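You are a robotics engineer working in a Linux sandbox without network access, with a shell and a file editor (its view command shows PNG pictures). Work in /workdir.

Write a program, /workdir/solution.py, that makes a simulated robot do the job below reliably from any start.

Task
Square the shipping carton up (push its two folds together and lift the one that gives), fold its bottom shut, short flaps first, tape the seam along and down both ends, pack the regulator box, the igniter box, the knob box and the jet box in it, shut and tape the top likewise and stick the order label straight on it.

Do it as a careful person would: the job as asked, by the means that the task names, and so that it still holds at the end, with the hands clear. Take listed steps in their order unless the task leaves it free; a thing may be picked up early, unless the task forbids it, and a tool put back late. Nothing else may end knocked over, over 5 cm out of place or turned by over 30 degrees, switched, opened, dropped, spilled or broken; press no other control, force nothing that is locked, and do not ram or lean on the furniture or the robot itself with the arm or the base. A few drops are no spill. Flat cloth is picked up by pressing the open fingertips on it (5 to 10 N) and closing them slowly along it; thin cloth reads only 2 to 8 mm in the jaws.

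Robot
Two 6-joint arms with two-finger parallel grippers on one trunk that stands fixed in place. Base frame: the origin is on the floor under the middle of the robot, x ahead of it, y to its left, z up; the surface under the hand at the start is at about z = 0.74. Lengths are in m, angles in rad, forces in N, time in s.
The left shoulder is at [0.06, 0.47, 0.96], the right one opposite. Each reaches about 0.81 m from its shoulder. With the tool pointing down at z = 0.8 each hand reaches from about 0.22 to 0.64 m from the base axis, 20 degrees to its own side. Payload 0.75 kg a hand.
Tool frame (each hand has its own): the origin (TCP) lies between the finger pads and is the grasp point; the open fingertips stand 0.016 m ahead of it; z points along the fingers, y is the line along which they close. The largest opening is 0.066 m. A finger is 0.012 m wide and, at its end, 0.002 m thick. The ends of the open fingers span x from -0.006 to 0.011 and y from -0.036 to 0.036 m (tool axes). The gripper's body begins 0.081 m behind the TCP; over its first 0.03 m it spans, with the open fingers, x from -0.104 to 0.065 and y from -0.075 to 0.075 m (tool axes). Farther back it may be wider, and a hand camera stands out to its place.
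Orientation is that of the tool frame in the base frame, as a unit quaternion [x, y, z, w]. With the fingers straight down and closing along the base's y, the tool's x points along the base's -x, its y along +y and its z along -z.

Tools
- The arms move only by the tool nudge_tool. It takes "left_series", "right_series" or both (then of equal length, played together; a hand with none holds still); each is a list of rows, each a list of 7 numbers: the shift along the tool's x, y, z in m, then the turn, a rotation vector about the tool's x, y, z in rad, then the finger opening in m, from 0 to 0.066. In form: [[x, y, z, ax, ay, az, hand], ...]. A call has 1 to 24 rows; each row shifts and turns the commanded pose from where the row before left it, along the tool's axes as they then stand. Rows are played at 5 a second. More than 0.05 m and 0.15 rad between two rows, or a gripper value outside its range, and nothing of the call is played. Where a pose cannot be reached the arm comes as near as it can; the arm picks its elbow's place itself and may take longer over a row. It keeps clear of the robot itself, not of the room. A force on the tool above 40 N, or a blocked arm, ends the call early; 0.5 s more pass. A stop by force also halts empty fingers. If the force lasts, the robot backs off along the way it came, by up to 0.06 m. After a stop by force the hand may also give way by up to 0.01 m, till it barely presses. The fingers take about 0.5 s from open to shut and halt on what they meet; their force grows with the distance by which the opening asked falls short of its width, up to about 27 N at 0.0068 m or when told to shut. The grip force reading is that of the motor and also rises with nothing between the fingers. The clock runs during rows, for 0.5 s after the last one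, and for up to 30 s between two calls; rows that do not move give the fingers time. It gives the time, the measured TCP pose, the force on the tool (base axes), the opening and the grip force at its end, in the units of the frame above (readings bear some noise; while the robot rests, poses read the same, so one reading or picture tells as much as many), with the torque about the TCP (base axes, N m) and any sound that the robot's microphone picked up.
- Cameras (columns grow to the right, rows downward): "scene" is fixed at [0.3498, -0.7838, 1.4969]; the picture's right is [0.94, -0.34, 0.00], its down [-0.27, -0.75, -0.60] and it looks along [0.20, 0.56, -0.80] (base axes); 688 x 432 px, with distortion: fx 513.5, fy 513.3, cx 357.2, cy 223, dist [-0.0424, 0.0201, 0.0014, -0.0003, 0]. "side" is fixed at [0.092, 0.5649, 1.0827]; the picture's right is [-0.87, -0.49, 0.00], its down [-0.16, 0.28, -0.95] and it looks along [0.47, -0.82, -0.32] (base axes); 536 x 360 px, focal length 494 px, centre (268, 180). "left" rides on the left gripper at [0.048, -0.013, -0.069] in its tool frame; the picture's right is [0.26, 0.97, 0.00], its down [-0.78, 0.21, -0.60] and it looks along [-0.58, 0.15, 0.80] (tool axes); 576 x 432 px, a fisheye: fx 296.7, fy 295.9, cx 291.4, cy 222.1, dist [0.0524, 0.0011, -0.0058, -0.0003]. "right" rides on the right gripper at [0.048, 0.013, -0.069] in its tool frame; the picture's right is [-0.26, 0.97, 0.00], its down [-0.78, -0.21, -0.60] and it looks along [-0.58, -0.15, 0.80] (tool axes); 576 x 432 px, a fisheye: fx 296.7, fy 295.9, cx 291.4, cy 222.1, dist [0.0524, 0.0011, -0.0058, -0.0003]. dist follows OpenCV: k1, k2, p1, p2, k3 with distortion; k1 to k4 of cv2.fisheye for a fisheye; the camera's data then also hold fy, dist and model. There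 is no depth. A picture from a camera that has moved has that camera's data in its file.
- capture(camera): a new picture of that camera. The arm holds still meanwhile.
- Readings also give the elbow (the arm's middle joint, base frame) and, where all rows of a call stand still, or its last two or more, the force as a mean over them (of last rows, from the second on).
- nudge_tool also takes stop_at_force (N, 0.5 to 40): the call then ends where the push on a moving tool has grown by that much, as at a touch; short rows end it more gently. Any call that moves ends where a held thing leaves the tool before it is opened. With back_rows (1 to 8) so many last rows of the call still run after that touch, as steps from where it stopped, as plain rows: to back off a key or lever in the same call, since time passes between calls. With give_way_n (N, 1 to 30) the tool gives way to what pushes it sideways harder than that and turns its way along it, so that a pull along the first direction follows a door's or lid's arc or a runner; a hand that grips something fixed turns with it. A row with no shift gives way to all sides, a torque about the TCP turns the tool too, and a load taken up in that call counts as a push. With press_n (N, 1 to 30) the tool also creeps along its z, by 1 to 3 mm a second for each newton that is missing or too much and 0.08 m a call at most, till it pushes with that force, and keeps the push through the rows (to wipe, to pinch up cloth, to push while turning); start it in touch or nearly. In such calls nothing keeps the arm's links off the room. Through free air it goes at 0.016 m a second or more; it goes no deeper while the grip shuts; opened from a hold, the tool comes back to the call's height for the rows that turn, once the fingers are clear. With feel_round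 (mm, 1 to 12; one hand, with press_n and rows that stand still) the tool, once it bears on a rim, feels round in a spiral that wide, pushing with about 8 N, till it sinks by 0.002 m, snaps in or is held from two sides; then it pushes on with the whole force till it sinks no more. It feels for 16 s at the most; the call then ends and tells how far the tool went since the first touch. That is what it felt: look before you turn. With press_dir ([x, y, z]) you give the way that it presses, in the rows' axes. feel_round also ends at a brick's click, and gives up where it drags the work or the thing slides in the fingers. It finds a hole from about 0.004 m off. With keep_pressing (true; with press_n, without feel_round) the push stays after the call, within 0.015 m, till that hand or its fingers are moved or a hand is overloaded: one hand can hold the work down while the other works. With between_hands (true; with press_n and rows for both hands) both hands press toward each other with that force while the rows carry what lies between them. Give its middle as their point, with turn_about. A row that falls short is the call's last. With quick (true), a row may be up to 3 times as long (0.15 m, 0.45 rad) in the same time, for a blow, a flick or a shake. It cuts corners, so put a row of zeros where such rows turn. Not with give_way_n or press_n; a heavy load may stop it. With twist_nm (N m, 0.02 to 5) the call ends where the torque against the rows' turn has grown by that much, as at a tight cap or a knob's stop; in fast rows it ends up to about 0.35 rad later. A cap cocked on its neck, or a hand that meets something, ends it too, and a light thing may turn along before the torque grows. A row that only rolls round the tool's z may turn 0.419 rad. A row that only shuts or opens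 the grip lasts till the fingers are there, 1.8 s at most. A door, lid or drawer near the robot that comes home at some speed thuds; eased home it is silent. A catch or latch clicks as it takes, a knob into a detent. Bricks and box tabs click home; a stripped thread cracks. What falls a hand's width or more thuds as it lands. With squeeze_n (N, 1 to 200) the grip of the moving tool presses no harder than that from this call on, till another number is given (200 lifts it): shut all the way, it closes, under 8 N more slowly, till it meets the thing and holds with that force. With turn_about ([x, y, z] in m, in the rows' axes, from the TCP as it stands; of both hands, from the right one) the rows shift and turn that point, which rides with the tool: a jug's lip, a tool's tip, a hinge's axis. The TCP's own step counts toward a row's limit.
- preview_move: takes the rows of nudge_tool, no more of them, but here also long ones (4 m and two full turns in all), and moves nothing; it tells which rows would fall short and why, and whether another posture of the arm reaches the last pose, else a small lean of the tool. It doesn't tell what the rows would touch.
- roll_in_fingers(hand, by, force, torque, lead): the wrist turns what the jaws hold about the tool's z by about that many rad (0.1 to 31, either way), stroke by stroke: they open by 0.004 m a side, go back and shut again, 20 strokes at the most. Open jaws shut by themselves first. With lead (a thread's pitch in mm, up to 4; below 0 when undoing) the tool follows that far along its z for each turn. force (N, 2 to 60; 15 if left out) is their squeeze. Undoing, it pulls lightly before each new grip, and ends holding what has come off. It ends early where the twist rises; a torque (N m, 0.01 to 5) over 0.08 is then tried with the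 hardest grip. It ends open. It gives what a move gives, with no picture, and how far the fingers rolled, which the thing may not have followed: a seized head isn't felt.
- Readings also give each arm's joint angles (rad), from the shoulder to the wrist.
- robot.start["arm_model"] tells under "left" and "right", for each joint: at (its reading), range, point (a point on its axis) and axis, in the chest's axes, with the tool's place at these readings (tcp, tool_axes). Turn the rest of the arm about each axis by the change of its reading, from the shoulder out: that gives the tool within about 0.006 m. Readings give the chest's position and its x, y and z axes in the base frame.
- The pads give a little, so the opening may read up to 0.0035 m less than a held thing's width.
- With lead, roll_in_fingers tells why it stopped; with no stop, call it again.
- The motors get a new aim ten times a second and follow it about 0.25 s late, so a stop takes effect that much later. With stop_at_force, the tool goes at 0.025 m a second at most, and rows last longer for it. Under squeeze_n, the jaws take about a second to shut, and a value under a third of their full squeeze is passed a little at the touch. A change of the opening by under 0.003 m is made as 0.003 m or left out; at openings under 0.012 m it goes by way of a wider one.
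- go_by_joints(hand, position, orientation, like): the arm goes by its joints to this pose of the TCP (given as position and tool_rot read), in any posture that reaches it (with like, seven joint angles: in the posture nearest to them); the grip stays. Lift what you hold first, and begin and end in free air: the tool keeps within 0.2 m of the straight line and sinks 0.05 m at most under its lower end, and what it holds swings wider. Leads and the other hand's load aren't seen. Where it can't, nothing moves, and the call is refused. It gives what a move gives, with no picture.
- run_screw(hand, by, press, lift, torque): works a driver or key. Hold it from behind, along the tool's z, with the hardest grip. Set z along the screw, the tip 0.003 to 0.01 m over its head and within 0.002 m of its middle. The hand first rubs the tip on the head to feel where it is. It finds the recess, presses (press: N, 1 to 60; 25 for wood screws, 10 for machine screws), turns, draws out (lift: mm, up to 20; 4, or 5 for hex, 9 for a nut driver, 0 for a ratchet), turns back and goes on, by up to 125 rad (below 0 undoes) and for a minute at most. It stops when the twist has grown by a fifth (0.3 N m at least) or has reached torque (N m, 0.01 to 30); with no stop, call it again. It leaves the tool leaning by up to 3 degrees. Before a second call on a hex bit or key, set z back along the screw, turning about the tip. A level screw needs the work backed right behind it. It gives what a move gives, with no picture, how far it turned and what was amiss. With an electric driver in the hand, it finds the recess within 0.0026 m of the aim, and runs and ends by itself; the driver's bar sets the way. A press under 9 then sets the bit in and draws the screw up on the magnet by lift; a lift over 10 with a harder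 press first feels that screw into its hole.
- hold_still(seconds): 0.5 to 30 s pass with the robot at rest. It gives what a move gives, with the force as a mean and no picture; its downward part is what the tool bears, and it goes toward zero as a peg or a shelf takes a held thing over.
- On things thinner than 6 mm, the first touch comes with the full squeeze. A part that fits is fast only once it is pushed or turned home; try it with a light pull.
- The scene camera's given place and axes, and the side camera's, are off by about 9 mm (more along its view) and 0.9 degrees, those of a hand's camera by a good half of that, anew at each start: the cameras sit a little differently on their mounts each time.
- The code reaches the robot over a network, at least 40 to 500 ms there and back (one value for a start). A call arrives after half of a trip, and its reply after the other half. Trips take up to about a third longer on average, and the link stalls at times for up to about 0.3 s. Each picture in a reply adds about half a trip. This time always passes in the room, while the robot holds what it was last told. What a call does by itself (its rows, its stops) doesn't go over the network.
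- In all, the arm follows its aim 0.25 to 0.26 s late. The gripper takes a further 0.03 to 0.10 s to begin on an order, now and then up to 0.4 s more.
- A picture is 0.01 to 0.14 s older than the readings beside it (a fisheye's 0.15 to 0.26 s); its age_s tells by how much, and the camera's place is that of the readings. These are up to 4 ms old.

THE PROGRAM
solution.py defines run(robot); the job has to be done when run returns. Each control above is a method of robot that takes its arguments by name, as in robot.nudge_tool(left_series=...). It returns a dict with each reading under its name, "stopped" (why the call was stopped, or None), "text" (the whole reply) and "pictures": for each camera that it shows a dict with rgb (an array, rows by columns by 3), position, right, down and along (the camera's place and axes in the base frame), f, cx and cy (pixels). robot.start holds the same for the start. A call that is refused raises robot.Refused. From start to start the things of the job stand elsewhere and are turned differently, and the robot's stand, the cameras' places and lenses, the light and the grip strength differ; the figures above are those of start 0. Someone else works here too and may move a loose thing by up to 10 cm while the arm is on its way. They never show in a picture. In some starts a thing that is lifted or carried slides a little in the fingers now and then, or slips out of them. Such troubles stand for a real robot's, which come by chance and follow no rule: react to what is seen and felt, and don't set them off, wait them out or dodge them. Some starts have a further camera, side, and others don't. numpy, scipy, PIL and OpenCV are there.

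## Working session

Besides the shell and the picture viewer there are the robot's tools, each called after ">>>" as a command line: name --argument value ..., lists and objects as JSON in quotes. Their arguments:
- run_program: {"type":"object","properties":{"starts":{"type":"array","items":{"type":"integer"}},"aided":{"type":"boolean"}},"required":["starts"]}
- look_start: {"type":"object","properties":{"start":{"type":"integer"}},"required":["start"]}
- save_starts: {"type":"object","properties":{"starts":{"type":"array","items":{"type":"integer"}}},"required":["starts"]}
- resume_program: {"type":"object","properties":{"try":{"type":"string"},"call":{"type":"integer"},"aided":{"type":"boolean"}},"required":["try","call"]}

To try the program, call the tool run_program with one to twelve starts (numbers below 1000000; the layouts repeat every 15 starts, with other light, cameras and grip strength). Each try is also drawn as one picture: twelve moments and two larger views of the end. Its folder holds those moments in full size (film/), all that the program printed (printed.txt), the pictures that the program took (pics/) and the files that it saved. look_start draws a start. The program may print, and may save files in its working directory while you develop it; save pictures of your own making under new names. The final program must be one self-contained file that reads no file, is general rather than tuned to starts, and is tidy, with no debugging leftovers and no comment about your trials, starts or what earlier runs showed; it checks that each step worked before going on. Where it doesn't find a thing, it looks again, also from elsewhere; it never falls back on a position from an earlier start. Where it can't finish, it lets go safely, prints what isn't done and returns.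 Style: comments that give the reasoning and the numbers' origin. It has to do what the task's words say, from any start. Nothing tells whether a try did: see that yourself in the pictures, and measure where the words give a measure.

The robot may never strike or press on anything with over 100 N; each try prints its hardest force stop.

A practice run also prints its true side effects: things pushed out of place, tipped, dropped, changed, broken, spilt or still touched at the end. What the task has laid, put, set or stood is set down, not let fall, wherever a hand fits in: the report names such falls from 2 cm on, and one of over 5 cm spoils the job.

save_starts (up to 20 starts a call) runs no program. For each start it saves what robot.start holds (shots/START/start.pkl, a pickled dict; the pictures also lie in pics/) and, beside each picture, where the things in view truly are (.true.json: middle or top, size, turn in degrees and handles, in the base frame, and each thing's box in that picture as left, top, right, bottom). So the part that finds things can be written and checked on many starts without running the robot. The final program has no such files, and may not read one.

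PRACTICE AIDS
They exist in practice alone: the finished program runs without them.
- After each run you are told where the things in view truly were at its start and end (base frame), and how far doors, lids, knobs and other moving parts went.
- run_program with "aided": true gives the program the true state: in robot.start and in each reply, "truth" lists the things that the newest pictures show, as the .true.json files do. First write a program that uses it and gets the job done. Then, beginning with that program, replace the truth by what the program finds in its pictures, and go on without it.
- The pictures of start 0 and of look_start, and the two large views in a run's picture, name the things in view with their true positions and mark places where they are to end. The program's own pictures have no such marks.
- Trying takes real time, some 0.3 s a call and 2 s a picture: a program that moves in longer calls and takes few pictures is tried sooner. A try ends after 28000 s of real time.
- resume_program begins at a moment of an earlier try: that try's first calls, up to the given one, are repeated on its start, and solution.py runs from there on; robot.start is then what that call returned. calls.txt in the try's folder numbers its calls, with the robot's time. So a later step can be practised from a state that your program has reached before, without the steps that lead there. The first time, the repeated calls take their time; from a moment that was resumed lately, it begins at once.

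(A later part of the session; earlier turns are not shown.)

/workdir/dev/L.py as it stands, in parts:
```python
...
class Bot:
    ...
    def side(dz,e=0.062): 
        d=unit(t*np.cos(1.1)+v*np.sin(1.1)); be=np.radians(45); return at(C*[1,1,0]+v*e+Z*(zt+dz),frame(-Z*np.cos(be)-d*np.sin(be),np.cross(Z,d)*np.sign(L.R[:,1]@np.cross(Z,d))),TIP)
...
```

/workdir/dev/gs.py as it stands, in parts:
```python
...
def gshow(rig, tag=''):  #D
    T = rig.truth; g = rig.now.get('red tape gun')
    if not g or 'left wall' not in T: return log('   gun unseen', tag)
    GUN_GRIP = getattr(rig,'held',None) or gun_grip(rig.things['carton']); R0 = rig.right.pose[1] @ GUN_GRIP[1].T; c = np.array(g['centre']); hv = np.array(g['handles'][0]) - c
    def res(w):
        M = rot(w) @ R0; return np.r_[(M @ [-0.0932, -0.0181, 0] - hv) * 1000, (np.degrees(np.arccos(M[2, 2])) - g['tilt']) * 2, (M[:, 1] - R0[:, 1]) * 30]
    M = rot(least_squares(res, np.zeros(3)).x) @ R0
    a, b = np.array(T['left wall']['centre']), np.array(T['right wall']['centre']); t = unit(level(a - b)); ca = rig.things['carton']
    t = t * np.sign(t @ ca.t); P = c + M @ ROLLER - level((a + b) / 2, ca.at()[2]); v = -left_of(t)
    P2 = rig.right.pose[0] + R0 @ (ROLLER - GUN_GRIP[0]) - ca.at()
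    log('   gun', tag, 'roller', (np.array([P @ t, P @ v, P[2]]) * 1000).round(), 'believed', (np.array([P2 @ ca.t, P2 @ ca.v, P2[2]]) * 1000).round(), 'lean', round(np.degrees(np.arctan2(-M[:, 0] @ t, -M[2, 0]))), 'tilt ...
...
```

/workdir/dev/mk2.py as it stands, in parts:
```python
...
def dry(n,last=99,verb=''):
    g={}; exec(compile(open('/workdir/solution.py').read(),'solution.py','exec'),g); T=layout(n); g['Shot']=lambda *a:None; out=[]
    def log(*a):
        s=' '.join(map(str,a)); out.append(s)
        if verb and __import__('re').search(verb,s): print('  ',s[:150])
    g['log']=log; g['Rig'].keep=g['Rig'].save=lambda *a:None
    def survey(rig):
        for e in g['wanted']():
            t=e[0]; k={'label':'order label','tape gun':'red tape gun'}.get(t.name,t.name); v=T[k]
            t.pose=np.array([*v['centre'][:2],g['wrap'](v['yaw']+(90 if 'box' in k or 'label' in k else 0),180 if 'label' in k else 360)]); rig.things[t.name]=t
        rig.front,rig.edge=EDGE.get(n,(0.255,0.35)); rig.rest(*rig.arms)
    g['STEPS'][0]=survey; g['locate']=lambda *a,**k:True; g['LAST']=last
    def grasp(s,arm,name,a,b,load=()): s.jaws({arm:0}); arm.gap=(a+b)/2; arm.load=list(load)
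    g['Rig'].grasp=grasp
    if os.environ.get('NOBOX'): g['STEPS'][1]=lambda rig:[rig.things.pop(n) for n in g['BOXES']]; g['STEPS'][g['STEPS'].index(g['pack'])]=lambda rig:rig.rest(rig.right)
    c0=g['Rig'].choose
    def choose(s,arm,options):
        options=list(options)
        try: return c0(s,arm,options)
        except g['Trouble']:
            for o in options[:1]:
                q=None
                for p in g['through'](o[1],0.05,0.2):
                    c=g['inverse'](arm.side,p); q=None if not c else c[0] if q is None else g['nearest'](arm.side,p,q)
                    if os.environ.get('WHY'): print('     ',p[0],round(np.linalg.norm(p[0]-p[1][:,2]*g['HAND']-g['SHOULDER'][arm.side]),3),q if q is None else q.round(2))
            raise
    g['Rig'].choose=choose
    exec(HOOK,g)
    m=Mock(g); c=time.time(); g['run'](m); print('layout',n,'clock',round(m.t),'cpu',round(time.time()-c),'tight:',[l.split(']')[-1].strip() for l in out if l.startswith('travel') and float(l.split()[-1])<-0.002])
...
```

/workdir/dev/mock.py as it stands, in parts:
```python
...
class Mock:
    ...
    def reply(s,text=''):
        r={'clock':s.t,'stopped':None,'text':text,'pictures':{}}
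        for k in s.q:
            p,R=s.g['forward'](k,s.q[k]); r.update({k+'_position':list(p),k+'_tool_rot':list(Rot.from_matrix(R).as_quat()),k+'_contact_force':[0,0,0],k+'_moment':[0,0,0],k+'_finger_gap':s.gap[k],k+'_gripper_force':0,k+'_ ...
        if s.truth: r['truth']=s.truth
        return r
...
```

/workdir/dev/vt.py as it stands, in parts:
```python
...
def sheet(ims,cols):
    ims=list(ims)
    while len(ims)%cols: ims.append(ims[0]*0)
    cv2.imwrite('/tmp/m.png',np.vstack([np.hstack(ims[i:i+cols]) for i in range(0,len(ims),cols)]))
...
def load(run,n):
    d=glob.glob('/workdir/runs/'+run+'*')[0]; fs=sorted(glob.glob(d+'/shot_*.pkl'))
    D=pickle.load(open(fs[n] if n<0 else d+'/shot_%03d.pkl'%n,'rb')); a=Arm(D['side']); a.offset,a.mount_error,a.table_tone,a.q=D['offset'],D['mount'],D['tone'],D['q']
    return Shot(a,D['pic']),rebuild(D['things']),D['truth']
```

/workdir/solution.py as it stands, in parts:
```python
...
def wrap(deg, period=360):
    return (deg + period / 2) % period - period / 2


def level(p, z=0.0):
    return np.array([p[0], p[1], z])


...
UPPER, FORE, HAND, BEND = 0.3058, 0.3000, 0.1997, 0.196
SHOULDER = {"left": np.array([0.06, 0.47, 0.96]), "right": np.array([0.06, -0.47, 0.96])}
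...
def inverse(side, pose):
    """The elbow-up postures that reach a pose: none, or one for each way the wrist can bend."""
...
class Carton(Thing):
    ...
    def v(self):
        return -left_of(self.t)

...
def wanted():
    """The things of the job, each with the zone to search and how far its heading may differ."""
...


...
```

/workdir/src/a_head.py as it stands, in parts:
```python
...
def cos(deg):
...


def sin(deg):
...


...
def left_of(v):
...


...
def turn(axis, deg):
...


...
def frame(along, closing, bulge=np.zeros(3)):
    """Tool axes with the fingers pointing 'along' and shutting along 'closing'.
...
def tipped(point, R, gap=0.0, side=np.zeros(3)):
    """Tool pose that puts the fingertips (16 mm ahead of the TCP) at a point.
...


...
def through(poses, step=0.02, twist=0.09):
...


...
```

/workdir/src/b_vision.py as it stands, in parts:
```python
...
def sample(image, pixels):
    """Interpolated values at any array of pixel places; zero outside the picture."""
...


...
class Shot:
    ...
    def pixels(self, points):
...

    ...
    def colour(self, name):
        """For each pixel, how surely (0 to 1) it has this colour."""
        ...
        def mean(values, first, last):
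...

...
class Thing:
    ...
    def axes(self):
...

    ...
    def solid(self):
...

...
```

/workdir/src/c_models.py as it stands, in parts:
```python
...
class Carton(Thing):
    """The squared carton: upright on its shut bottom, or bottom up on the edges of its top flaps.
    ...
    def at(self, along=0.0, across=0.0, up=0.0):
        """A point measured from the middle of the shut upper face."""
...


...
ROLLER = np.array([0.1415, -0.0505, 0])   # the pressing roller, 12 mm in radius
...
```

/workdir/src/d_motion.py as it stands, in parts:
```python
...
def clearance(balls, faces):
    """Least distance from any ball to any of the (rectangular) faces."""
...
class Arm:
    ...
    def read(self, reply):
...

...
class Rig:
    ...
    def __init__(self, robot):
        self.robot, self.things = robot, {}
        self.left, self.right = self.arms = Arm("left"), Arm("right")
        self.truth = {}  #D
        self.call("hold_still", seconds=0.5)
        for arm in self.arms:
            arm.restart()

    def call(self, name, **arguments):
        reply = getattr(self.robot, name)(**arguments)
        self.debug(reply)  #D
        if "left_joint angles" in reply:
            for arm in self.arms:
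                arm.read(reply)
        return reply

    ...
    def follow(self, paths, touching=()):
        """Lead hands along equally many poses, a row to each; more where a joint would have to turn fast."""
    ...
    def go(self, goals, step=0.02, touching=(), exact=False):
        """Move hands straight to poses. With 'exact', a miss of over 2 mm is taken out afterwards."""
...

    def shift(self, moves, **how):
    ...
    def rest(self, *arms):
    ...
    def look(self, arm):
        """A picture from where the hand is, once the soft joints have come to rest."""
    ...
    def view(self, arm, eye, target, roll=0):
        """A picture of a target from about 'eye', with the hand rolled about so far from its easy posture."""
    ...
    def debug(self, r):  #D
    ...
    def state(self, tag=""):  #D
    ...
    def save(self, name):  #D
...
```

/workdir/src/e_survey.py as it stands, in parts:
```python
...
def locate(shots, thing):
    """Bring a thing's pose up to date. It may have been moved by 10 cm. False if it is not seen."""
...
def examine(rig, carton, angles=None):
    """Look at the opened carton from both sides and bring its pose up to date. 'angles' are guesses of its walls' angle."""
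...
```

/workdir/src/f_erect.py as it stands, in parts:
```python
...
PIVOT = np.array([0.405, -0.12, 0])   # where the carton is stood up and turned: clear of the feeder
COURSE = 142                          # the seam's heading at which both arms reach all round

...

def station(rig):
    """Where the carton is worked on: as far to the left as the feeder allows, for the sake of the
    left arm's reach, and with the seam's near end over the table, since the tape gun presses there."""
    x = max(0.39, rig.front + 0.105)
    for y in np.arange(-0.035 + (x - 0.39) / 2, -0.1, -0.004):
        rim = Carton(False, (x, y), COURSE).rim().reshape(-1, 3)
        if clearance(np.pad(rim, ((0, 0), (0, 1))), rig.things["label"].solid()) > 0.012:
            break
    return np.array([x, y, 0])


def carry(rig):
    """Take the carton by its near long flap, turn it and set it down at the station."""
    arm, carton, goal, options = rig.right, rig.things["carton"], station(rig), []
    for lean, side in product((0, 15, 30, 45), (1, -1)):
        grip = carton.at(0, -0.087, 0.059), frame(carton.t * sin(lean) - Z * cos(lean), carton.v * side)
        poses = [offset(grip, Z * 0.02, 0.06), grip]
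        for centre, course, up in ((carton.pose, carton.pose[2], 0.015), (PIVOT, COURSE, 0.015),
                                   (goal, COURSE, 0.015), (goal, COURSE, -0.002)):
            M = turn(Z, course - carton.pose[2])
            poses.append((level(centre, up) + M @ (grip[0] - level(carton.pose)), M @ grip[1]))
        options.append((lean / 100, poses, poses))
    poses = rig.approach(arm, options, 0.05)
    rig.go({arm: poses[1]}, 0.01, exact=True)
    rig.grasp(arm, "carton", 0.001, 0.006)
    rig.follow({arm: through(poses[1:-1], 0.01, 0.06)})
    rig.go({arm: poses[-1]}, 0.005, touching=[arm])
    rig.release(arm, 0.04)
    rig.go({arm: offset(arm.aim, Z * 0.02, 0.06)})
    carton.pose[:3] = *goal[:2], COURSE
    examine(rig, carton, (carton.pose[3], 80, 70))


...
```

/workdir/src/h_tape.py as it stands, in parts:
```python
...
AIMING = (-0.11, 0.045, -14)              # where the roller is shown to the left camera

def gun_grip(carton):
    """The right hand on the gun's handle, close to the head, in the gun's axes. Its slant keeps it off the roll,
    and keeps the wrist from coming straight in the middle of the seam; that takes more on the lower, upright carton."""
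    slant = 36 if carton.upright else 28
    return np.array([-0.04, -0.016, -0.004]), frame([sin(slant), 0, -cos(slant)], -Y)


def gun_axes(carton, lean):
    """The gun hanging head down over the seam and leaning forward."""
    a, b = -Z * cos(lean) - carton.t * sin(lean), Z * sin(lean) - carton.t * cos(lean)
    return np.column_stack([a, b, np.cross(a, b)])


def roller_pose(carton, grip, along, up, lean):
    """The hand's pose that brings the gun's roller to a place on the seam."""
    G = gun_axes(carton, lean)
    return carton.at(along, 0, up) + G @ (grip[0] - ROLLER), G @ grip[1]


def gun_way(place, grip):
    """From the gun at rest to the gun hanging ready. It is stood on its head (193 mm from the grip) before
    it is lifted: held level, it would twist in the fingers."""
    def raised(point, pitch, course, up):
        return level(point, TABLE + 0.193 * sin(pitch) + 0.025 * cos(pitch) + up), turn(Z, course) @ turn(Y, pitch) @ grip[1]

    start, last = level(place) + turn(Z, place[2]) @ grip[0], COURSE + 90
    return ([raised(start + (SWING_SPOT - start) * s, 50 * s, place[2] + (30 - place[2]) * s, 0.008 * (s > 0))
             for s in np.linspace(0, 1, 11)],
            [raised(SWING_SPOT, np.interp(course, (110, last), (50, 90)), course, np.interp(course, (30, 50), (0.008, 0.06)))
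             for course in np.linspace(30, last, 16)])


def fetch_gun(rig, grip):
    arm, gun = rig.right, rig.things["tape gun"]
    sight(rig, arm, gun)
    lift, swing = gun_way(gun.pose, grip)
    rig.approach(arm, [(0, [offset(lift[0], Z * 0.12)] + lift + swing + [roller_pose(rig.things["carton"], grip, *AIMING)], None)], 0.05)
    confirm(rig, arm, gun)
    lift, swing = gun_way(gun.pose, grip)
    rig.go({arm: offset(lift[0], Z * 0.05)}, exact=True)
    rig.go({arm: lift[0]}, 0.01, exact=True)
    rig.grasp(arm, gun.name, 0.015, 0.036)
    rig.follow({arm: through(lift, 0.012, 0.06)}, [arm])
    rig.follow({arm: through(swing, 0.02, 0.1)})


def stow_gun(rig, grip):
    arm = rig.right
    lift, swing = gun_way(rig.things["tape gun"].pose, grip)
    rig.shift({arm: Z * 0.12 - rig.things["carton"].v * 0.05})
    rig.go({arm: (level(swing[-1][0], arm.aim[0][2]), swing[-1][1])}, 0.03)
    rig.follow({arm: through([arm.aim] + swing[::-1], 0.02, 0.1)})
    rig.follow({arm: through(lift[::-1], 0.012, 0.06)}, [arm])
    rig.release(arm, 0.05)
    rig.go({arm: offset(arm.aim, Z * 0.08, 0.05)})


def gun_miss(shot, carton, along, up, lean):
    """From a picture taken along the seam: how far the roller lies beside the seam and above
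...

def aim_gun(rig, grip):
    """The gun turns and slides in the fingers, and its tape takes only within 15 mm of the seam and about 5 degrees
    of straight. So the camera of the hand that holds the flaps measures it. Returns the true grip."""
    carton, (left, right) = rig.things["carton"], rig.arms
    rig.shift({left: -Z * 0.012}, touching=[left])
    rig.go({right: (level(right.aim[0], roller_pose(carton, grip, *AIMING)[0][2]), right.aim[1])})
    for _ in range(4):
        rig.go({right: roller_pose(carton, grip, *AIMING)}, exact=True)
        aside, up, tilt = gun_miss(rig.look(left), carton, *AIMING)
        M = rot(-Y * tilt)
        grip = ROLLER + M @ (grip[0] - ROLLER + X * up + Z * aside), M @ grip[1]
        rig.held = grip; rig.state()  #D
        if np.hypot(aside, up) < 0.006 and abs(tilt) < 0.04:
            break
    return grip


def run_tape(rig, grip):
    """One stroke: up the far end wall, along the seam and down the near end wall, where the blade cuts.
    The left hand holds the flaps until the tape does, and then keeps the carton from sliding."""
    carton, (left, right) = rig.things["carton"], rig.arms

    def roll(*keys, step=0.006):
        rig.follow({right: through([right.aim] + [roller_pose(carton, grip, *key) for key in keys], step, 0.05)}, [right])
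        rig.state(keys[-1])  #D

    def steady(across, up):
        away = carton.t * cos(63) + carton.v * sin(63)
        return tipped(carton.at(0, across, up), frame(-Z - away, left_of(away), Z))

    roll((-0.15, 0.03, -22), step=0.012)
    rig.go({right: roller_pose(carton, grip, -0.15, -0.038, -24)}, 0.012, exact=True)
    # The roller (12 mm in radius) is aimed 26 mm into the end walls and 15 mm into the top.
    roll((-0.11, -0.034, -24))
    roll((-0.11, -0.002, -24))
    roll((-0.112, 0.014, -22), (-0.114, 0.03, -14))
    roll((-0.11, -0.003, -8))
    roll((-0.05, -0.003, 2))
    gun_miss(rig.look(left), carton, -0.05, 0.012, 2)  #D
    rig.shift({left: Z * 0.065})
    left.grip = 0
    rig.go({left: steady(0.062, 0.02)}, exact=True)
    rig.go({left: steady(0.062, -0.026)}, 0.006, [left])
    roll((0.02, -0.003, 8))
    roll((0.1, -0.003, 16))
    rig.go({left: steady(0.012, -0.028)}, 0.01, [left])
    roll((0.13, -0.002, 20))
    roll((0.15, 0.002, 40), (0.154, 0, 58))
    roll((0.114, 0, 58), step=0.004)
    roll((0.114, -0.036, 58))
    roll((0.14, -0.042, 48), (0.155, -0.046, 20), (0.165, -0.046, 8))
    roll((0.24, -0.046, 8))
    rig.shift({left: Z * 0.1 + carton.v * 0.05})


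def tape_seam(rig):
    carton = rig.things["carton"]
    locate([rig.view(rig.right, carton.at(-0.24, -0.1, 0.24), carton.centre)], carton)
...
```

```bash
cd /workdir; python3 - <<'EOF'
import re
p='src/h_tape.py'; s=open(p).read()
a=s.index('def gun_grip'); b=s.index('def gun_axes')
s=s[:a]+'''# The right hand on the gun's handle, close to the head, in the gun's axes. Its slant keeps
# it off the roll, and keeps the wrist from coming straight in the middle of the seam.
GUN_GRIP = np.array([-0.04, -0.016, -0.004]), frame([sin(36), 0, -cos(36)], -Y)


'''.join(['',''])[:0]+s[a:a]+'''# The right hand on the gun's handle, close to the head, in the gun's axes. Its slant keeps
# it off the roll, and keeps the wrist from coming straight in the middle of the seam.
GUN_GRIP = np.array([-0.04, -0.016, -0.004]), frame([sin(36), 0, -cos(36)], -Y)


'''+s[b:]
s=s.replace('''def roller_pose(carton, grip, along, up, lean):
    """The hand's pose that brings the gun's roller to a place on the seam."""
    G = gun_axes(carton, lean)
    return carton.at(along, 0, up) + G @ (grip[0] - ROLLER), G @ grip[1]
''','''def roller_pose(carton, grip, along, up, lean, aside=0.0, heel=0.0):
    """The hand's pose that brings the gun's roller to a place on the seam."""
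    G = turn(carton.t, heel) @ gun_axes(carton, lean)
    return carton.at(along, aside, up) + G @ (grip[0] - ROLLER), G @ grip[1]
''')
a=s.index('def run_tape'); 
s=s[:a]+'''def run_tape(rig, grip):
    """One stroke: up the far end wall, along the seam and down the near end wall, where the blade cuts.
    The left hand holds the flaps until the tape does, and then keeps the carton from sliding.
    Tape that takes is heard to rip off the roll. Returns whether it was laid in one piece."""
    carton, (left, right) = rig.things["carton"], rig.arms

    def roll(*keys, step=0.006):
        rig.heard = ""
        rig.follow({right: through([right.aim] + [roller_pose(carton, grip, *key) for key in keys], step, 0.05)}, [right])
        rig.state(keys[-1])  #D
        return rig.heard

    def steady(across, up):
        away = carton.t * cos(63) + carton.v * sin(63)
        return tipped(carton.at(0, across, up), frame(-Z - away, left_of(away), Z))

    roll((-0.15, 0.03, -22), step=0.012)
    rig.go({right: roller_pose(carton, grip, -0.15, -0.038, -26)}, 0.012, exact=True)
    # The roller meets an end wall 0.1355 from the middle. Pressed there, it sags by 0.8 of what it is aimed beyond.
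    for along in (-0.104, -0.094, -0.084):
        sag = 0.8 * (along + 0.127)
        if "rip" in roll((along, sag - 0.048, -26)):
            break
    far = roll((along + 0.003, sag - 0.006, -26))
    # Pressed on the top, the hand gives way by 5 mm and 2.5 degrees toward the far side.
    give = -0.004, 2.5
    top = roll((-0.114, 0.026, -16), (-0.11, -0.003, -8, *give))
    top += roll((-0.05, -0.003, 2, *give))
    gun_miss(rig.look(left), carton, -0.05, 0.012, 2)  #D
    rig.shift({left: Z * 0.065})
    left.grip = 0
    rig.go({left: steady(0.062, 0.02)}, exact=True)
    rig.go({left: steady(0.062, -0.026)}, 0.006, [left])
    top += roll((0.02, -0.003, 8, *give))
    top += roll((0.1, -0.003, 16, *give))
    rig.go({left: steady(0.012, -0.028)}, 0.01, [left])
    top += roll((0.13, -0.002, 20))
    top += roll((0.15, 0.002, 40), (0.154, 0, 58))
    for along, aside in ((0.112, 0), (0.104, 0.012), (0.104, -0.012)):
        roll((0.14, 0, 58, aside))
        near = roll((along, 0, 58, aside), step=0.004) + roll((along, -0.026, 58, aside))
        if "rip" in near:
            break
    roll((along, -0.036, 58, aside))
    roll((0.14, -0.042, 48), (0.155, -0.046, 20), (0.165, -0.046, 8))
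    roll((0.24, -0.046, 8))
    rig.shift({left: Z * 0.1 + carton.v * 0.05})
    log("stroke", repr(far), repr(top), repr(near))  #D
    return "rip" in far and "rip" in near and "snap" not in top


def taped(rig):
    """Whether tape is seen along the whole seam and 30 mm or more down both end walls."""
    carton, shares = rig.things["carton"], []
    for arm in rig.arms:
        shot = rig.view(arm, carton.at(0.27 * arm.sign, -0.02, 0.11), carton.at(0.1 * arm.sign))
        for line in ([carton.at(along * arm.sign) for along in np.arange(0, 0.12, 0.004)],
                     [carton.at(0.1235 * arm.sign, 0, -down) for down in np.arange(0.008, 0.031, 0.002)]):
            shares.append(sample(shot.colour("tape"), shot.pixels(np.array(line))).mean())
    log("taped", np.round(shares, 2))  #D
    return min(shares) > 0.7


def tape_seam(rig):
    carton = rig.things["carton"]
    locate([rig.view(rig.right, carton.at(-0.24, -0.1, 0.24), carton.centre)], carton)
    fetch_gun(rig)
    rig.save("gun")  #D
    whole = run_tape(rig, aim_gun(rig))
    rig.rest(rig.left)
    stow_gun(rig)
    examine(rig, carton)
    log("whole", whole, taped(rig))  #D


'''
s=s.replace('def gun_way(place, grip):','def gun_way(place):').replace('turn(Y, pitch) @ grip[1]','turn(Y, pitch) @ GUN_GRIP[1]').replace('turn(Z, place[2]) @ grip[0]','turn(Z, place[2]) @ GUN_GRIP[0]')
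s=s.replace('def fetch_gun(rig, grip):','def fetch_gun(rig):').replace('gun_way(gun.pose, grip)','gun_way(gun.pose)').replace('roller_pose(rig.things["carton"], grip, *AIMING)','roller_pose(rig.things["carton"], GUN_GRIP, *AIMING)')
s=s.replace('def stow_gun(rig, grip):','def stow_gun(rig):').replace('gun_way(rig.things["tape gun"].pose, grip)','gun_way(rig.things["tape gun"].pose)')
s=s.replace('def aim_gun(rig, grip):','def aim_gun(rig):').replace('''    carton, (left, right) = rig.things["carton"], rig.arms
    rig.shift({left: -Z * 0.012}''','''    carton, (left, right), grip = rig.things["carton"], rig.arms, GUN_GRIP
    rig.shift({left: -Z * 0.012}''')
open(p,'w').write(s)
p='src/d_motion.py'; s=open(p).read()
s=s.replace('''        self.robot, self.things = robot, {}
''','''        self.robot, self.things, self.heard = robot, {}, ""
''')
s=s.replace('''        self.debug(reply)  #D
''','''        self.debug(reply)  #D
        self.heard += " ".join(re.findall(r"heard:.*", reply["text"]))
''')
open(p,'w').write(s)
p='src/f_erect.py'; s=open(p).read()
a=s.index('def station'); b=s.index('def carry')
s=s[:a]+'''def station(rig):
    """Where the carton is worked on: as far to the left as the feeder allows, for the sake of the left arm's reach."""
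    for y in np.arange(-0.04, -0.1, -0.004):
        rim = Carton(False, (0.39, y), COURSE).rim().reshape(-1, 3)
        if clearance(np.pad(rim, ((0, 0), (0, 1))), rig.things["label"].solid()) > 0.012:
            break
    return np.array([0.39, y, 0])


'''+s[b:]
open(p,'w').write(s)
s=open('dev/gs.py').read().replace("GUN_GRIP = getattr(rig,'held',None) or gun_grip(rig.things['carton'])","GG = getattr(rig,'held',None) or GUN_GRIP").replace('GUN_GRIP[','GG[')
open('dev/gs.py','w').write(s)
s=open('dev/mk2.py').read().replace("g['LAST']=last","g['LAST']=last; g['gun_miss']=lambda *a:(0,0,0); g['taped']=lambda *a:True")
open('dev/mk2.py','w').write(s)
EOF
head -30 src/h_tape.py; dev/cfg None 99; NOBOX=1 WHY=1 python3 dev/mk2.py '[13,0]' 99 'NO CHAIN' | tail -30
```

```text
# ------------------------------------------------------------------- taping

SWING_SPOT = np.array([0.43, -0.52, 0])   # where the hand turns the gun round, clear of the carton
AIMING = (-0.11, 0.045, -14)              # where the roller is shown to the left camera


# The right hand on the gun's handle, close to the head, in the gun's axes. Its slant keeps
# it off the roll, and keeps the wrist from coming straight in the middle of the seam.
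GUN_GRIP = np.array([-0.04, -0.016, -0.004]), frame([sin(36), 0, -cos(36)], -Y)


def gun_axes(carton, lean):
    """The gun hanging head down over the seam and leaning forward."""
    a, b = -Z * cos(lean) - carton.t * sin(lean), Z * sin(lean) - carton.t * cos(lean)
    return np.column_stack([a, b, np.cross(a, b)])


def roller_pose(carton, grip, along, up, lean, aside=0.0, heel=0.0):
    """The hand's pose that brings the gun's roller to a place on the seam."""
    G = turn(carton.t, heel) @ gun_axes(carton, lean)
    return carton.at(along, aside, up) + G @ (grip[0] - ROLLER), G @ grip[1]


def gun_way(place):
    """From the gun at rest to the gun hanging ready. It is stood on its head (193 mm from the grip) before
    it is lifted: held level, it would twist in the fingers."""
    def raised(point, pitch, course, up):
        return level(point, TABLE + 0.193 * sin(pitch) + 0.025 * cos(pitch) + up), turn(Z, course) @ turn(Y, pitch) @ GUN_GRIP[1]

    start, last = level(place) + turn(Z, place[2]) @ GUN_GRIP[0], COURSE + 90
layout 13 clock 966 cpu 6 tight: []
layout 0 clock 960 cpu 8 tight: []
```

```bash
cd /workdir; cat > /tmp/t.py <<'EOF'
import pickle,numpy as np
g={}; exec(open('/workdir/solution.py').read(),g); globals().update(g)
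T=pickle.load(open('/workdir/dev/truths.pk','rb'))
class R: pass
for n in range(15):
    r=R(); e=[e[0] for e in wanted() if e[0].name=='label'][0]; v=T[n]['order label']; e.pose=np.array([*v['centre'][:2],wrap(v['yaw']+90,180)]); r.things={'label':e}
    print(n,station(r)[:2],end='; ')
print()
for y in (-0.04,-0.05,-0.06,-0.075):
  for course in (142,145):
    for up in (False,True):
        c=Carton(up,(0.39,y),course); o=[]
        for k in [(-0.15,-0.038,-26),(-0.1,-0.03,-26),(-0.05,0,2),(0.1,0,16),(0.154,0,58),(0.112,0,58),(0.112,-0.036,58),(0.24,-0.046,8)]:
            p,Rr=roller_pose(c,GUN_GRIP,*k); q=inverse('right',(p,Rr)); o.append(f"{np.linalg.norm(p-Rr[:,2]*HAND-SHOULDER['right'])*1000:.0f}/{np.linalg.norm(level(p-SHOULDER['right']))*1000:.0f}/{q[0][4] if q else 9:.2f}")
        print(y,course,up,*o)
EOF
cd /tmp; python3 t.py
```

```text
0 [ 0.39 -0.04]; 1 [ 0.39 -0.04]; 2 [ 0.39 -0.04]; 3 [ 0.39 -0.04]; 4 [ 0.39 -0.04]; 5 [ 0.39 -0.04]; 6 [ 0.39 -0.04]; 7 [ 0.39 -0.04]; 8 [ 0.39 -0.04]; 9 [ 0.39 -0.04]; 10 [ 0.39 -0.04]; 11 [ 0.39 -0.04]; 12 [ 0.39 -0.04]; 13 [ 0.39 -0.04]; 14 [ 0.39 -0.04]; 
-0.04 142 False 525/603/0.98 501/584/0.89 474/551/0.57 492/559/0.76 572/620/1.34 544/601/1.26 535/601/1.23 511/595/0.80
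-0.04 142 True 502/603/0.88 475/584/0.79 432/551/0.32 452/559/0.58 555/620/1.28 526/601/1.20 522/601/1.19 481/595/0.65
-0.04 145 False 542/615/1.05 516/594/0.95 479/555/0.59 483/553/0.71 553/607/1.28 526/590/1.20 516/590/1.18 497/584/0.74
-0.04 145 True 520/615/0.94 491/594/0.84 437/555/0.35 443/553/0.53 535/607/1.23 507/590/1.16 503/590/1.14 466/584/0.59
-0.05 142 False 523/599/1.00 498/578/0.91 469/544/0.57 484/550/0.75 563/610/1.33 535/592/1.25 525/592/1.23 502/585/0.79
-0.05 142 True 500/599/0.89 472/578/0.80 426/544/0.32 444/550/0.57 545/610/1.27 516/592/1.20 513/592/1.19 471/585/0.64
-0.05 145 False 540/611/1.06 513/588/0.96 473/548/0.59 475/544/0.70 543/597/1.28 516/580/1.20 507/580/1.18 488/574/0.73
-0.05 145 True 518/611/0.95 488/588/0.86 432/548/0.36 434/544/0.51 525/597/1.22 498/580/1.15 494/580/1.14 457/574/0.58
-0.06 142 False 522/594/1.01 495/573/0.92 463/537/0.57 476/541/0.73 553/601/1.32 525/582/1.24 515/582/1.22 493/575/0.77
-0.06 142 True 498/594/0.91 470/573/0.82 421/537/0.32 435/541/0.56 536/601/1.27 507/582/1.20 503/582/1.18 462/575/0.62
-0.06 145 False 538/606/1.07 510/583/0.98 468/541/0.59 467/535/0.69 534/587/1.27 507/570/1.19 497/570/1.17 480/564/0.72
-0.06 145 True 516/606/0.96 485/583/0.87 426/541/0.36 426/535/0.50 516/587/1.22 488/570/1.15 484/570/1.14 447/564/0.57
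-0.075 142 False 519/588/1.04 492/566/0.94 456/527/0.57 464/528/0.72 539/586/1.31 511/567/1.24 501/567/1.21 480/561/0.75
-0.075 142 True 496/588/0.93 466/566/0.84 412/527/0.33 422/528/0.54 521/586/1.26 492/567/1.19 488/567/1.18 447/561/0.61
-0.075 145 False 535/600/1.09 507/576/1.00 461/531/0.60 456/522/0.67 520/572/1.27 493/556/1.19 482/556/1.17 466/550/0.70
-0.075 145 True 513/600/0.98 481/576/0.90 418/531/0.37 413/522/0.48 501/572/1.22 473/556/1.15 469/556/1.14 433/550/0.56
```

```bash
cd /workdir; sed -i 's/np.arange(-0.04, -0.1, -0.004)/np.arange(-0.048, -0.1, -0.004)/' src/f_erect.py; sed -i 's/^COURSE = 142 /COURSE = 143 /' src/f_erect.py; dev/cfg None 99; time python3 dev/mk2.py 'range(15)' 99 'NO CHAIN|TROUBLE' | tail -40
```

```text
layout 0 clock 1278 cpu 15 tight: []
layout 1 clock 1226 cpu 10 tight: []
layout 2 clock 1194 cpu 10 tight: []
layout 3 clock 1191 cpu 10 tight: []
layout 4 clock 1125 cpu 8 tight: []
layout 5 clock 1259 cpu 10 tight: []
layout 6 clock 1168 cpu 10 tight: []
layout 7 clock 1191 cpu 13 tight: []
layout 8 clock 1128 cpu 7 tight: []
layout 9 clock 1148 cpu 12 tight: []
layout 10 clock 1200 cpu 23 tight: []
layout 11 clock 1328 cpu 16 tight: []
layout 12 clock 1166 cpu 10 tight: []
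layout 13 clock 1176 cpu 15 tight: []
layout 14 clock 1171 cpu 17 tight: []
real	3m8.786s
user	2m59.436s
sys	0m6.750s
```

```bash
cd /workdir; RUN=081_start13 dev/lg SAVED; RUN=081_start8 dev/lg SAVED; dev/cfg "('081',3)" 99 dev/gs.py
```

```text
SAVED 0 081_start13 call 47
SAVED 1 081_start13 call 79
SAVED 2 081_start13 call 118
SAVED 3 081_start13 call 138
SAVED 4 081_start13 call 152
SAVED 5 081_start13 call 178
SAVED 6 081_start13 call 189
SAVED gun 081_start13 call 207
SAVED 7 081_start13 call 247
SAVED 8 081_start13 call 266
SAVED 9 081_start13 call 281
SAVED 10 081_start13 call 294
SAVED 0 081_start8 call 47
SAVED 1 081_start8 call 78
SAVED 2 081_start8 call 102
SAVED 3 081_start8 call 123
SAVED 4 081_start8 call 137
SAVED 5 081_start8 call 164
SAVED 6 081_start8 call 174
SAVED gun 081_start8 call 192
```

>>> resume_program --try "081_start13" --call 138 --aided true

```text
start 13: the program ran to its end; ended at 554 s after 103 calls; force stops 4, the hardest at 45 N; side effects: spares back bottom is still touched; sp gun is still touched; picture: runs/088_start13/film.png
truly, at the start (base frame, m): shipping carton middle [0.497, -0.247, 0.742], turned -107.0 degrees; regulator box middle [0.402, -0.04, 0.759], turned -92.0 degrees; shipping carton inside top [0.454, -0.234, 0.828], turned -107.0 degrees; igniter box middle [0.379, 0.078, 0.755], turned 89.0 degrees; knob box middle [0.462, 0.196, 0.759], turned 114.0 degrees; jet box middle [0.562, 0.179, 0.753], turned 103.0 degrees; order label middle [0.575, 0.039, 0.815], turned -98.0 degrees; shipping carton back bottom flap middle [0.359, -0.383, 0.752], turned to 0.0 degrees (shut 90.0, open 0.0); shipping carton front bottom flap middle [0.407, -0.22, 0.742], turned to 0.0 degrees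 (shut 90.0, open 0.0); shipping carton back wall middle [0.449, -0.41, 0.752], turned to 178.0 degrees (shut 90.0, open 0.0); shipping carton left bottom flap middle [0.421, -0.188, 0.749], turned to 0.0 degrees (shut 90.0, open 0.0); shipping carton right bottom flap middle [0.353, -0.418, 0.745], turned to -0.0 degrees (shut 90.0, open 0.0); shipping carton left wall middle [0.507, -0.213, 0.749], turned to 2.0 degrees (shut 90.0, open 0.0); shipping carton right wall middle [0.439, -0.444, 0.745], turned to 2.0 degrees (shut 90.0, open 0.0); label feeder middle [0.6, 0.036, 0.777], turned -98.0 degrees; rack post middle [0.489, 0.343, 0.806], turned -90.0 degrees
truly, at the end (base frame, m): shipping carton middle [0.354, -0.129, 0.876], turned -40.0 degrees; regulator box middle [0.366, 0.161, 0.759], turned -91.0 degrees; shipping carton inside top [0.409, -0.063, 0.921], turned -40.0 degrees; igniter box middle [0.338, 0.235, 0.755], turned 89.0 degrees; knob box middle [0.462, 0.196, 0.759], turned 114.0 degrees; jet box middle [0.562, 0.179, 0.753], turned 103.0 degrees; order label middle [0.575, 0.039, 0.815], turned -98.0 degrees; shipping carton back bottom flap middle [0.442, -0.033, 0.927], turned to 90.2 degrees (shut 90.0, open 0.0); shipping carton left bottom flap middle [0.35, -0.016, 0.922], turned to 91.3 degrees (shut 90.0, open 0.0); shipping carton front bottom flap middle [0.381, -0.096, 0.927], turned to 90.2 degrees (shut 90.0, open 0.0); red tape gun middle [0.238, 0.105, 0.99], turned -48.0 degrees; shipping carton back wall middle [0.469, 0.0, 0.876], turned to 92.2 degrees (shut 90.0, open 0.0); shipping carton right bottom flap middle [0.473, -0.114, 0.923], turned to 90.0 degrees (shut 90.0, open 0.0); shipping carton left wall middle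 [0.318, 0.013, 0.876], turned to 87.8 degrees (shut 90.0, open 0.0); shipping carton right wall middle [0.505, -0.142, 0.876], turned to 87.8 degrees (shut 90.0, open 0.0); shipping carton back top flap middle [0.47, 0.001, 0.783], turned to -0.6 degrees (shut 90.0, open 0.0)
truly, parts that move: shipping carton back bottom flap turns from 90 (shut) to 0 (open) degrees: 0 at the start, -5 to 90.3 on the way, 90.2 at the end; shipping carton front bottom flap turns from 90 (shut) to 0 (open) degrees: 0 at the start, -2.6 to 90.3 on the way, 90.2 at the end; shipping carton back wall turns from 90 (shut) to 0 (open) degrees: 178 at the start, 45 to 178 on the way, 92.2 at the end; shipping carton left bottom flap turns from 90 (shut) to 0 (open) degrees: 0 at the start, 0 to 162.2 on the way, 91.3 at the end; shipping carton right bottom flap turns from 90 (shut) to 0 (open) degrees: -0 at the start, -0 to 156.8 on the way, 90 at the end; shipping carton left wall turns from 90 (shut) to 0 (open) degrees: 2 at the start, 2 to 135 on the way, 87.8 at the end; shipping carton right wall turns from 90 (shut) to 0 (open) degrees: 2 at the start, 2 to 135 on the way, 87.8 at the end; shipping carton back top flap turns from 90 (shut) to 0 (open) degrees: 0 at the start, -0.6 to 4.6 on the way, -0.6 at the end
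Not done from 'tape_seam' on: stopped in row 8 (right hand): the arm was blocked; the commanded pose is now the measured one
```

```bash
cd /workdir; dev/lg '.' 190 | sed -n '/SAVED gun/,$p' | grep -v '>>' | head -70
```

```text
SAVED gun 088_start13 call 206
472 l [0.381 -0.033 0.945] miss [5 -5 32] [-3 -2 0] F [-4 0 20] g 65.6
475 r [0.426 -0.524 1.137] miss [-1 -2 -4] [0 0 0] F [2 -1 -8] g 21.9
480 r [0.54 -0.16 1.138] miss [1 2 -4] [-2 -1 0] F [-8 -4 -8] g 21.9
481 r [0.54 -0.16 1.142] miss [2 2 0] [0 0 0] F [7 4 -4] g 21.9
shot 33 left [1.05 0.48 1.41 -0.26 0.59 0.55]
 roller 14 3 seam 0 tilt 4.7 0.91 48 0.25
 gun roller [-107 12 49] believed [-110 16 49] lean -15 tilt 5.0 yaw 0.6 twist [0 0 -1] F [5 4 -3]
484 r [0.537 -0.162 1.141] miss [-1 0 2] [0 0 0] F [-9 -5 -10] g 21.9
485 r [0.538 -0.161 1.138] miss [-1 0 -1] [0 0 0] F [-9 -4 -9] g 21.9
shot 34 left [1.05 0.48 1.41 -0.26 0.59 0.55]
 roller -3 -2 seam 0 tilt 0.0 0.95 47 0.26
 gun roller [-105 -5 44] believed [-109 -5 43] lean -15 tilt 0.2 yaw -0.9 twist [0 0 -1] F [-8 -4 -10]
489 r [0.589 -0.2 1.113] miss [1 -1 0] [0 0 0] F [-12 -3 -10] g 21.9
 gun roller [-149 0 31] believed [-151 0 30] lean -23 tilt 1.0 yaw -0.7 twist [0 1 -1] F [-12 -3 -10]
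492 r [0.598 -0.205 1.039] miss [1 2 1] [0 0 0] F [1 1 -1] g 21.9
493 r [0.597 -0.207 1.035] miss [1 -1 -3] [0 0 0] F [10 2 -5] g 21.9
 heard: rip
496 r [0.568 -0.188 1.046] miss [6 -12 0] [-1 -2 0] F [15 -1 -3] g 23.0
 gun roller [-133 -1 -44] believed [-122 -4 -33] lean -19 tilt 1.1 yaw 0.2 twist [0 1 5] F [15 -1 -3]
 heard: rip
499 r [0.566 -0.186 1.084] miss [6 -11 -4] [-1 -2 0] F [3 -3 -9] g 23.4
 gun roller [-133 -1 -6] believed [-120 -4 4] lean -19 tilt 1.3 yaw 0.6 twist [1 1 5] F [3 -3 -9]
 heard: rip
502 r [0.528 -0.146 1.116] miss [-1 -1 17] [2 0 -1] F [8 3 4] g 21.9
 gun roller [-103 12 13] believed [-106 0 15] lean -10 tilt 3.1 yaw 1.3 twist [0 4 -1] F [8 3 4]
 heard: rip, rip, rip
507 r [0.459 -0.087 1.125] miss [-1 -1 18] [1 -1 -1] F [6 4 5] g 21.9
 gun roller [-45 11 12] believed [-49 1 15] lean 1 tilt 3.0 yaw 0.2 twist [0 4 -1] F [6 4 5]
shot 35 left [1.05 0.48 1.41 -0.26 0.59 0.55]
 roller 14 2 seam 1 tilt 3.2 0.9 50 0.72
510 l [0.382 -0.031 0.983] miss [6 -3 5] [0 0 0] F [1 -3 -3] g 65.9
514 l [0.437 0.018 0.96] miss [1 5 0] [-1 0 0] F [-8 6 -2] g 0.0
515 l [0.436 0.013 0.958] miss [0 0 -1] [0 0 0] F [-7 5 -1] g 0.0
518 l [0.441 0.005 0.944] miss [4 -8 30] [-3 -2 0] F [3 -2 20] g 0.0
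 heard: rip, rip
522 r [0.393 -0.029 1.127] miss [1 0 19] [1 -1 -1] F [-2 -8 2] g 21.9
 gun roller [24 10 13] believed [18 2 15] lean 8 tilt 2.0 yaw -0.9 twist [0 3 -1] F [-2 -8 2]
 heard: rip, rip
527 r [0.312 0.042 1.126] miss [0 2 18] [1 -2 0] F [0 -7 1] g 21.9
 gun roller [101 8 11] believed [97 3 15] lean 17 tilt 0.9 yaw -0.9 twist [0 2 0] F [0 -7 1]
529 l [0.418 -0.023 0.944] miss [15 1 33] [-3 -2 2] F [6 4 17] g 0.0
 heard: rip
532 r [0.275 0.07 1.111] miss [-2 6 3] [0 -1 0] F [0 -7 -6] g 21.9
 gun roller [138 -9 0] believed [133 4 1] lean 20 tilt -4.1 yaw 1.6 twist [1 -5 0] F [0 -7 -6]
539 r [0.177 0.155 1.052] miss [0 7 -1] [0 0 0] F [0 2 -2] g 21.9
 gun roller [163 -7 -4] believed [159 7 -1] lean 58 tilt -1.1 yaw 4.0 twist [1 -5 0] F [0 2 -2]
541 r [0.185 0.151 0.999] miss [-3 12 -54] [-4 0 0] F [-2 2 -3] g 21.9 stopped in row 5 (right hand): the force on the tool passed its limit at 40 N (the reading
stopped in row 5 (right hand): the force on the tool passed its limit at 40 N (the readings are from after the stop); the commanded pose is now the measured one [array([1.68, 1.02, 0.55, -1.
541 r [0.185 0.151 0.999] miss [0 0 0] [0 0 0] F [-2 2 -3] g 21.9 stopped in row 5 (right hand): the force on the tool passed its limit at 40 N (the reading
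 gun roller [148 -15 -47] believed [143 -1 -46] lean 61 tilt -5.1 yaw 4.8 twist [1 -6 0] F [-2 2 -3]
544 r [0.188 0.144 0.957] miss [-21 23 -96] [-7 0 0] F [0 -2 -5] g 21.9 stopped in row 8 (right hand): the force on the tool passed its limit at 40 N (the reading
stopped in row 8 (right hand): the force on the tool passed its limit at 40 N (the readings are from after the stop); the commanded pose is now the measured one [array([1.68, 1 , 0.7 , -1.28
 heard: snap
545 r [0.193 0.132 0.929] miss [-16 11 -125] [-7 1 -1] F [-1 0 -4] g 21.9 stopped in row 3 (right hand): the force on the tool passed its limit at 40 N (the reading
stopped in row 3 (right hand): the force on the tool passed its limit at 40 N (the readings are from after the stop); the commanded pose is now the measured one [array([1.67, 0.98, 0.84, -1.
545 r [0.193 0.132 0.929] miss [0 0 0] [0 0 0] F [-1 0 -4] g 21.9 stopped in row 3 (right hand): the force on the tool passed its limit at 40 N (the reading
 gun roller [144 -25 -117] believed [124 -17 -114] lean 61 tilt -7.1 yaw 6.9 twist [1 -5 -1] F [-1 0 -4]
550 r [0.206 0.122 1.022] miss [-4 1 -6] [0 1 0] F [-2 15 -5] g 21.9
 gun roller [138 -8 -35] believed [116 -2 -32] lean 57 tilt -2.1 yaw 4.4 twist [1 -4 -1] F [-2 15 -5]
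552 r [0.192 0.15 1.052] miss [-4 2 -1] [0 0 1] F [1 -17 -6] g 21.9
 gun roller [166 6 -5] believed [145 12 -2] lean 57 tilt -2.0 yaw 4.0 twist [1 -4 -1] F [1 -17 -6]
554 r [0.205 0.145 0.997] miss [-19 20 -57] [-5 1 0] F [0 -12 -5] g 21.9 stopped in row 8 (right hand): the arm was blocked; the commanded pose is now the measured
stopped in row 8 (right hand): the arm was blocked; the commanded pose is now the measured one [array([1.65, 0.94, 0.69, -1.26, 1.41, 0.37])]
TROUBLE stopped in row 8 (right hand): the arm was blocked; the commanded pose is now the measured one
```

View /workdir/runs/088_start13/film.png

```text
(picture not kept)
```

```bash
cd /workdir; dev/lg 'shot|locate' 150 | tail -12; cat dev/vt.py | head -40; ls dev
```

```text
shot 28 left [0.74 0.03 1.49 0.41 1.3 -0.33]
shot 29 right [0.5 -0.14 1.72 0.37 1.4 -0.43]
 locate carton [0.85 294] [0.389 -0.045 138.559 88.734 -1.039 87.42 -0.419 87.02] moved [-3.168 4.534 -3.454]
shot 30 right [0.25 0.48 0.94 0.7 2.03 -0.18]
 locate carton [0.68 93] [0.393 -0.044 139.803 88.588 91.491 90 90.649 90] moved [3.683 0.906 1.244]
shot 31 right [-0.39 0.23 1.48 0.01 1.62 -0.08]
 locate tape gun [0.93 90] [0.477 -0.615 -10.559] moved [0.869 -1.628 0.061]
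shot 32 right [-0.47 0.07 2.27 0.68 0.26 2.18]
 locate tape gun [0.93 119] [0.479 -0.613 -11.073] moved [1.551 1.863 -0.515]
shot 33 left [1.05 0.48 1.41 -0.26 0.59 0.55]
shot 34 left [1.05 0.48 1.41 -0.26 0.59 0.55]
shot 35 left [1.05 0.48 1.41 -0.26 0.59 0.55]
"""offline helpers"""
import sys,json,os,glob
for f in sorted(glob.glob('/workdir/src/[a-y]_*.py')): exec(compile(open(f).read(),f,'exec'))
def log(*a):
    if VERB: print(*a)
VERB=False
def shot(arm,q,pic): arm.q=np.array(q); return Shot(arm,pic)
def draw(s,things,sc=0.48):
    im=np.clip(s.rgb[...,::-1],0,255).astype(np.uint8).copy()
    for t in things:
        i,px,nr=s.outline(t)
        if len(i)<8: continue
        off,cl=s.edges(t,px,nr,3)
        for a,g in zip(px,(cl>0.2)&(np.abs(off)<2)): cv2.circle(im,tuple(a.round().astype(int)),1,(0,255,0) if g else (255,0,255),-1)
    return cv2.resize(im,None,fx=sc,fy=sc,interpolation=cv2.INTER_AREA)
def sheet(ims,cols):
    ims=list(ims)
    while len(ims)%cols: ims.append(ims[0]*0)
    cv2.imwrite('/tmp/m.png',np.vstack([np.hstack(ims[i:i+cols]) for i in range(0,len(ims),cols)]))
def true_pose(T,t):
    k={'label':'order label','tape gun':'red tape gun'}.get(t.name,t.name); v=T[k]; yaw=v['yaw']+(90 if 'box' in k or 'label' in k else 0)
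    return np.array([*v['centre'][:2],yaw])
def err(T,t):
    e=t.pose[:3]-true_pose(T,t); e[2]=wrap(e[2],90 if t.name=='knob box' else 180); return (e*[1000,1000,1]).round(1)
class Replay:
    """gives a run's stored shots in turn"""
    def __init__(s,run):
        s.files=sorted(glob.glob(f'/workdir/runs/{run}/shot_*.pkl')); s.things={}; s.left,s.right=s.arms=Arm('left'),Arm('right'); s.T={}; s.shots=[]
    def rest(s,*a): pass
    def view(s,arm,*a):
        d=pickle.load(open(s.files.pop(0),'rb')); s.T.update(d['truth']); s.shots.append(shot(arm,d['q'],d['pic'])); return s.shots[-1]
def load(run,n):
    d=glob.glob('/workdir/runs/'+run+'*')[0]; fs=sorted(glob.glob(d+'/shot_*.pkl'))
    D=pickle.load(open(fs[n] if n<0 else d+'/shot_%03d.pkl'%n,'rb')); a=Arm(D['side']); a.offset,a.mount_error,a.table_tone,a.q=D['offset'],D['mount'],D['tone'],D['q']
    return Shot(a,D['pic']),rebuild(D['things']),D['truth']
L.py
build
cal1.pkl
cal1.py
cal2.py
cal3.py
cal4.py
cal5.py
cam0.py
cfg
crop
e1.py
e10.py
e11.py
e12.py
e13.py
e14.py
e15.py
e16.py
e17.py
e18.py
e19.py
e2.py
e20.py
e21.py
e22.py
e23.py
e24.py
e25.py
e26.py
e27.py
e28.py
e29.py
e3.py
e30.py
e31.py
e32.py
e33.py
e34.py
e3b.py
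e3c.py
e4.py
e5.py
e6.py
e7.py
e8.py
e9.py
edges.json
gm1.py
gs.py
gun0.py
lg
lib0.py
lib1.py
map1.py
mk
mk2.py
mock.py
mont.py
pk1.py
pk2.py
pm
s1.py
scan.py
ss.py
steps0.py
stow0.py
sv1.py
sv2.py
truths.pk
vis0.py
vt.py
x1.py
x2.py
```

```bash
cd /workdir; cat > /tmp/t.py <<'EOF'
exec(open('/workdir/dev/vt.py').read())
s,things,T=load('088_start13',31); g=things['tape gun']
ims=[]
for z in (0.0,0.029):
    xs=np.arange(-0.06,0.19,0.0005); ys=np.arange(0.08,-0.085,-0.0005)
    P=np.stack(np.broadcast_arrays(xs[None,:],ys[:,None],z),-1)@g.axes.T+g.centre
    im=sample(s.rgb,s.pixels(P))[...,::-1]; im=(255*(im/255)**0.55).astype(np.uint8).copy()
    c=(int((ROLLER[0]+0.06)/0.0005),int((0.08-ROLLER[1])/0.0005)); cv2.circle(im,c,24,(0,255,0),1); ims.append(im)
sheet(ims,2)
EOF
python3 /tmp/t.py; grep -n "lean\|58\|60" dev/e2[6-9].py dev/e3[01].py | head -20 | cut -c1-220
```

```text
dev/e26.py:3:    for cam,tg in(((0.56,-0.58,1.0),(0.6,-0.59,0.77)),((0.70,-0.58,0.92),(0.74,-0.58,0.77)),((0.66,-0.72,0.86),(0.72,-0.58,0.77))):
dev/e26.py:5:        try: _,ch=pick(R,[(0,[(p,Rr)],0)],reach=0.603)
dev/e28.py:22:    _,ch=pick(h,[(0,[(p,Rr)],0)],reach=0.603); b.joints(h,p,Rr,like=ch[0]); b.snap(h.side)
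dev/e29.py:16:    _,ch=pick(h,[(0,[(p,Rr)],0)],reach=0.603); b.joints(h,p,Rr,like=ch[0]); b.snap(h.side)
dev/e30.py:16:    _,ch=pick(h,[(0,[(p,Rr)],0)],reach=0.603); b.joints(h,p,Rr,like=ch[0]); b.snap(h.side)
```

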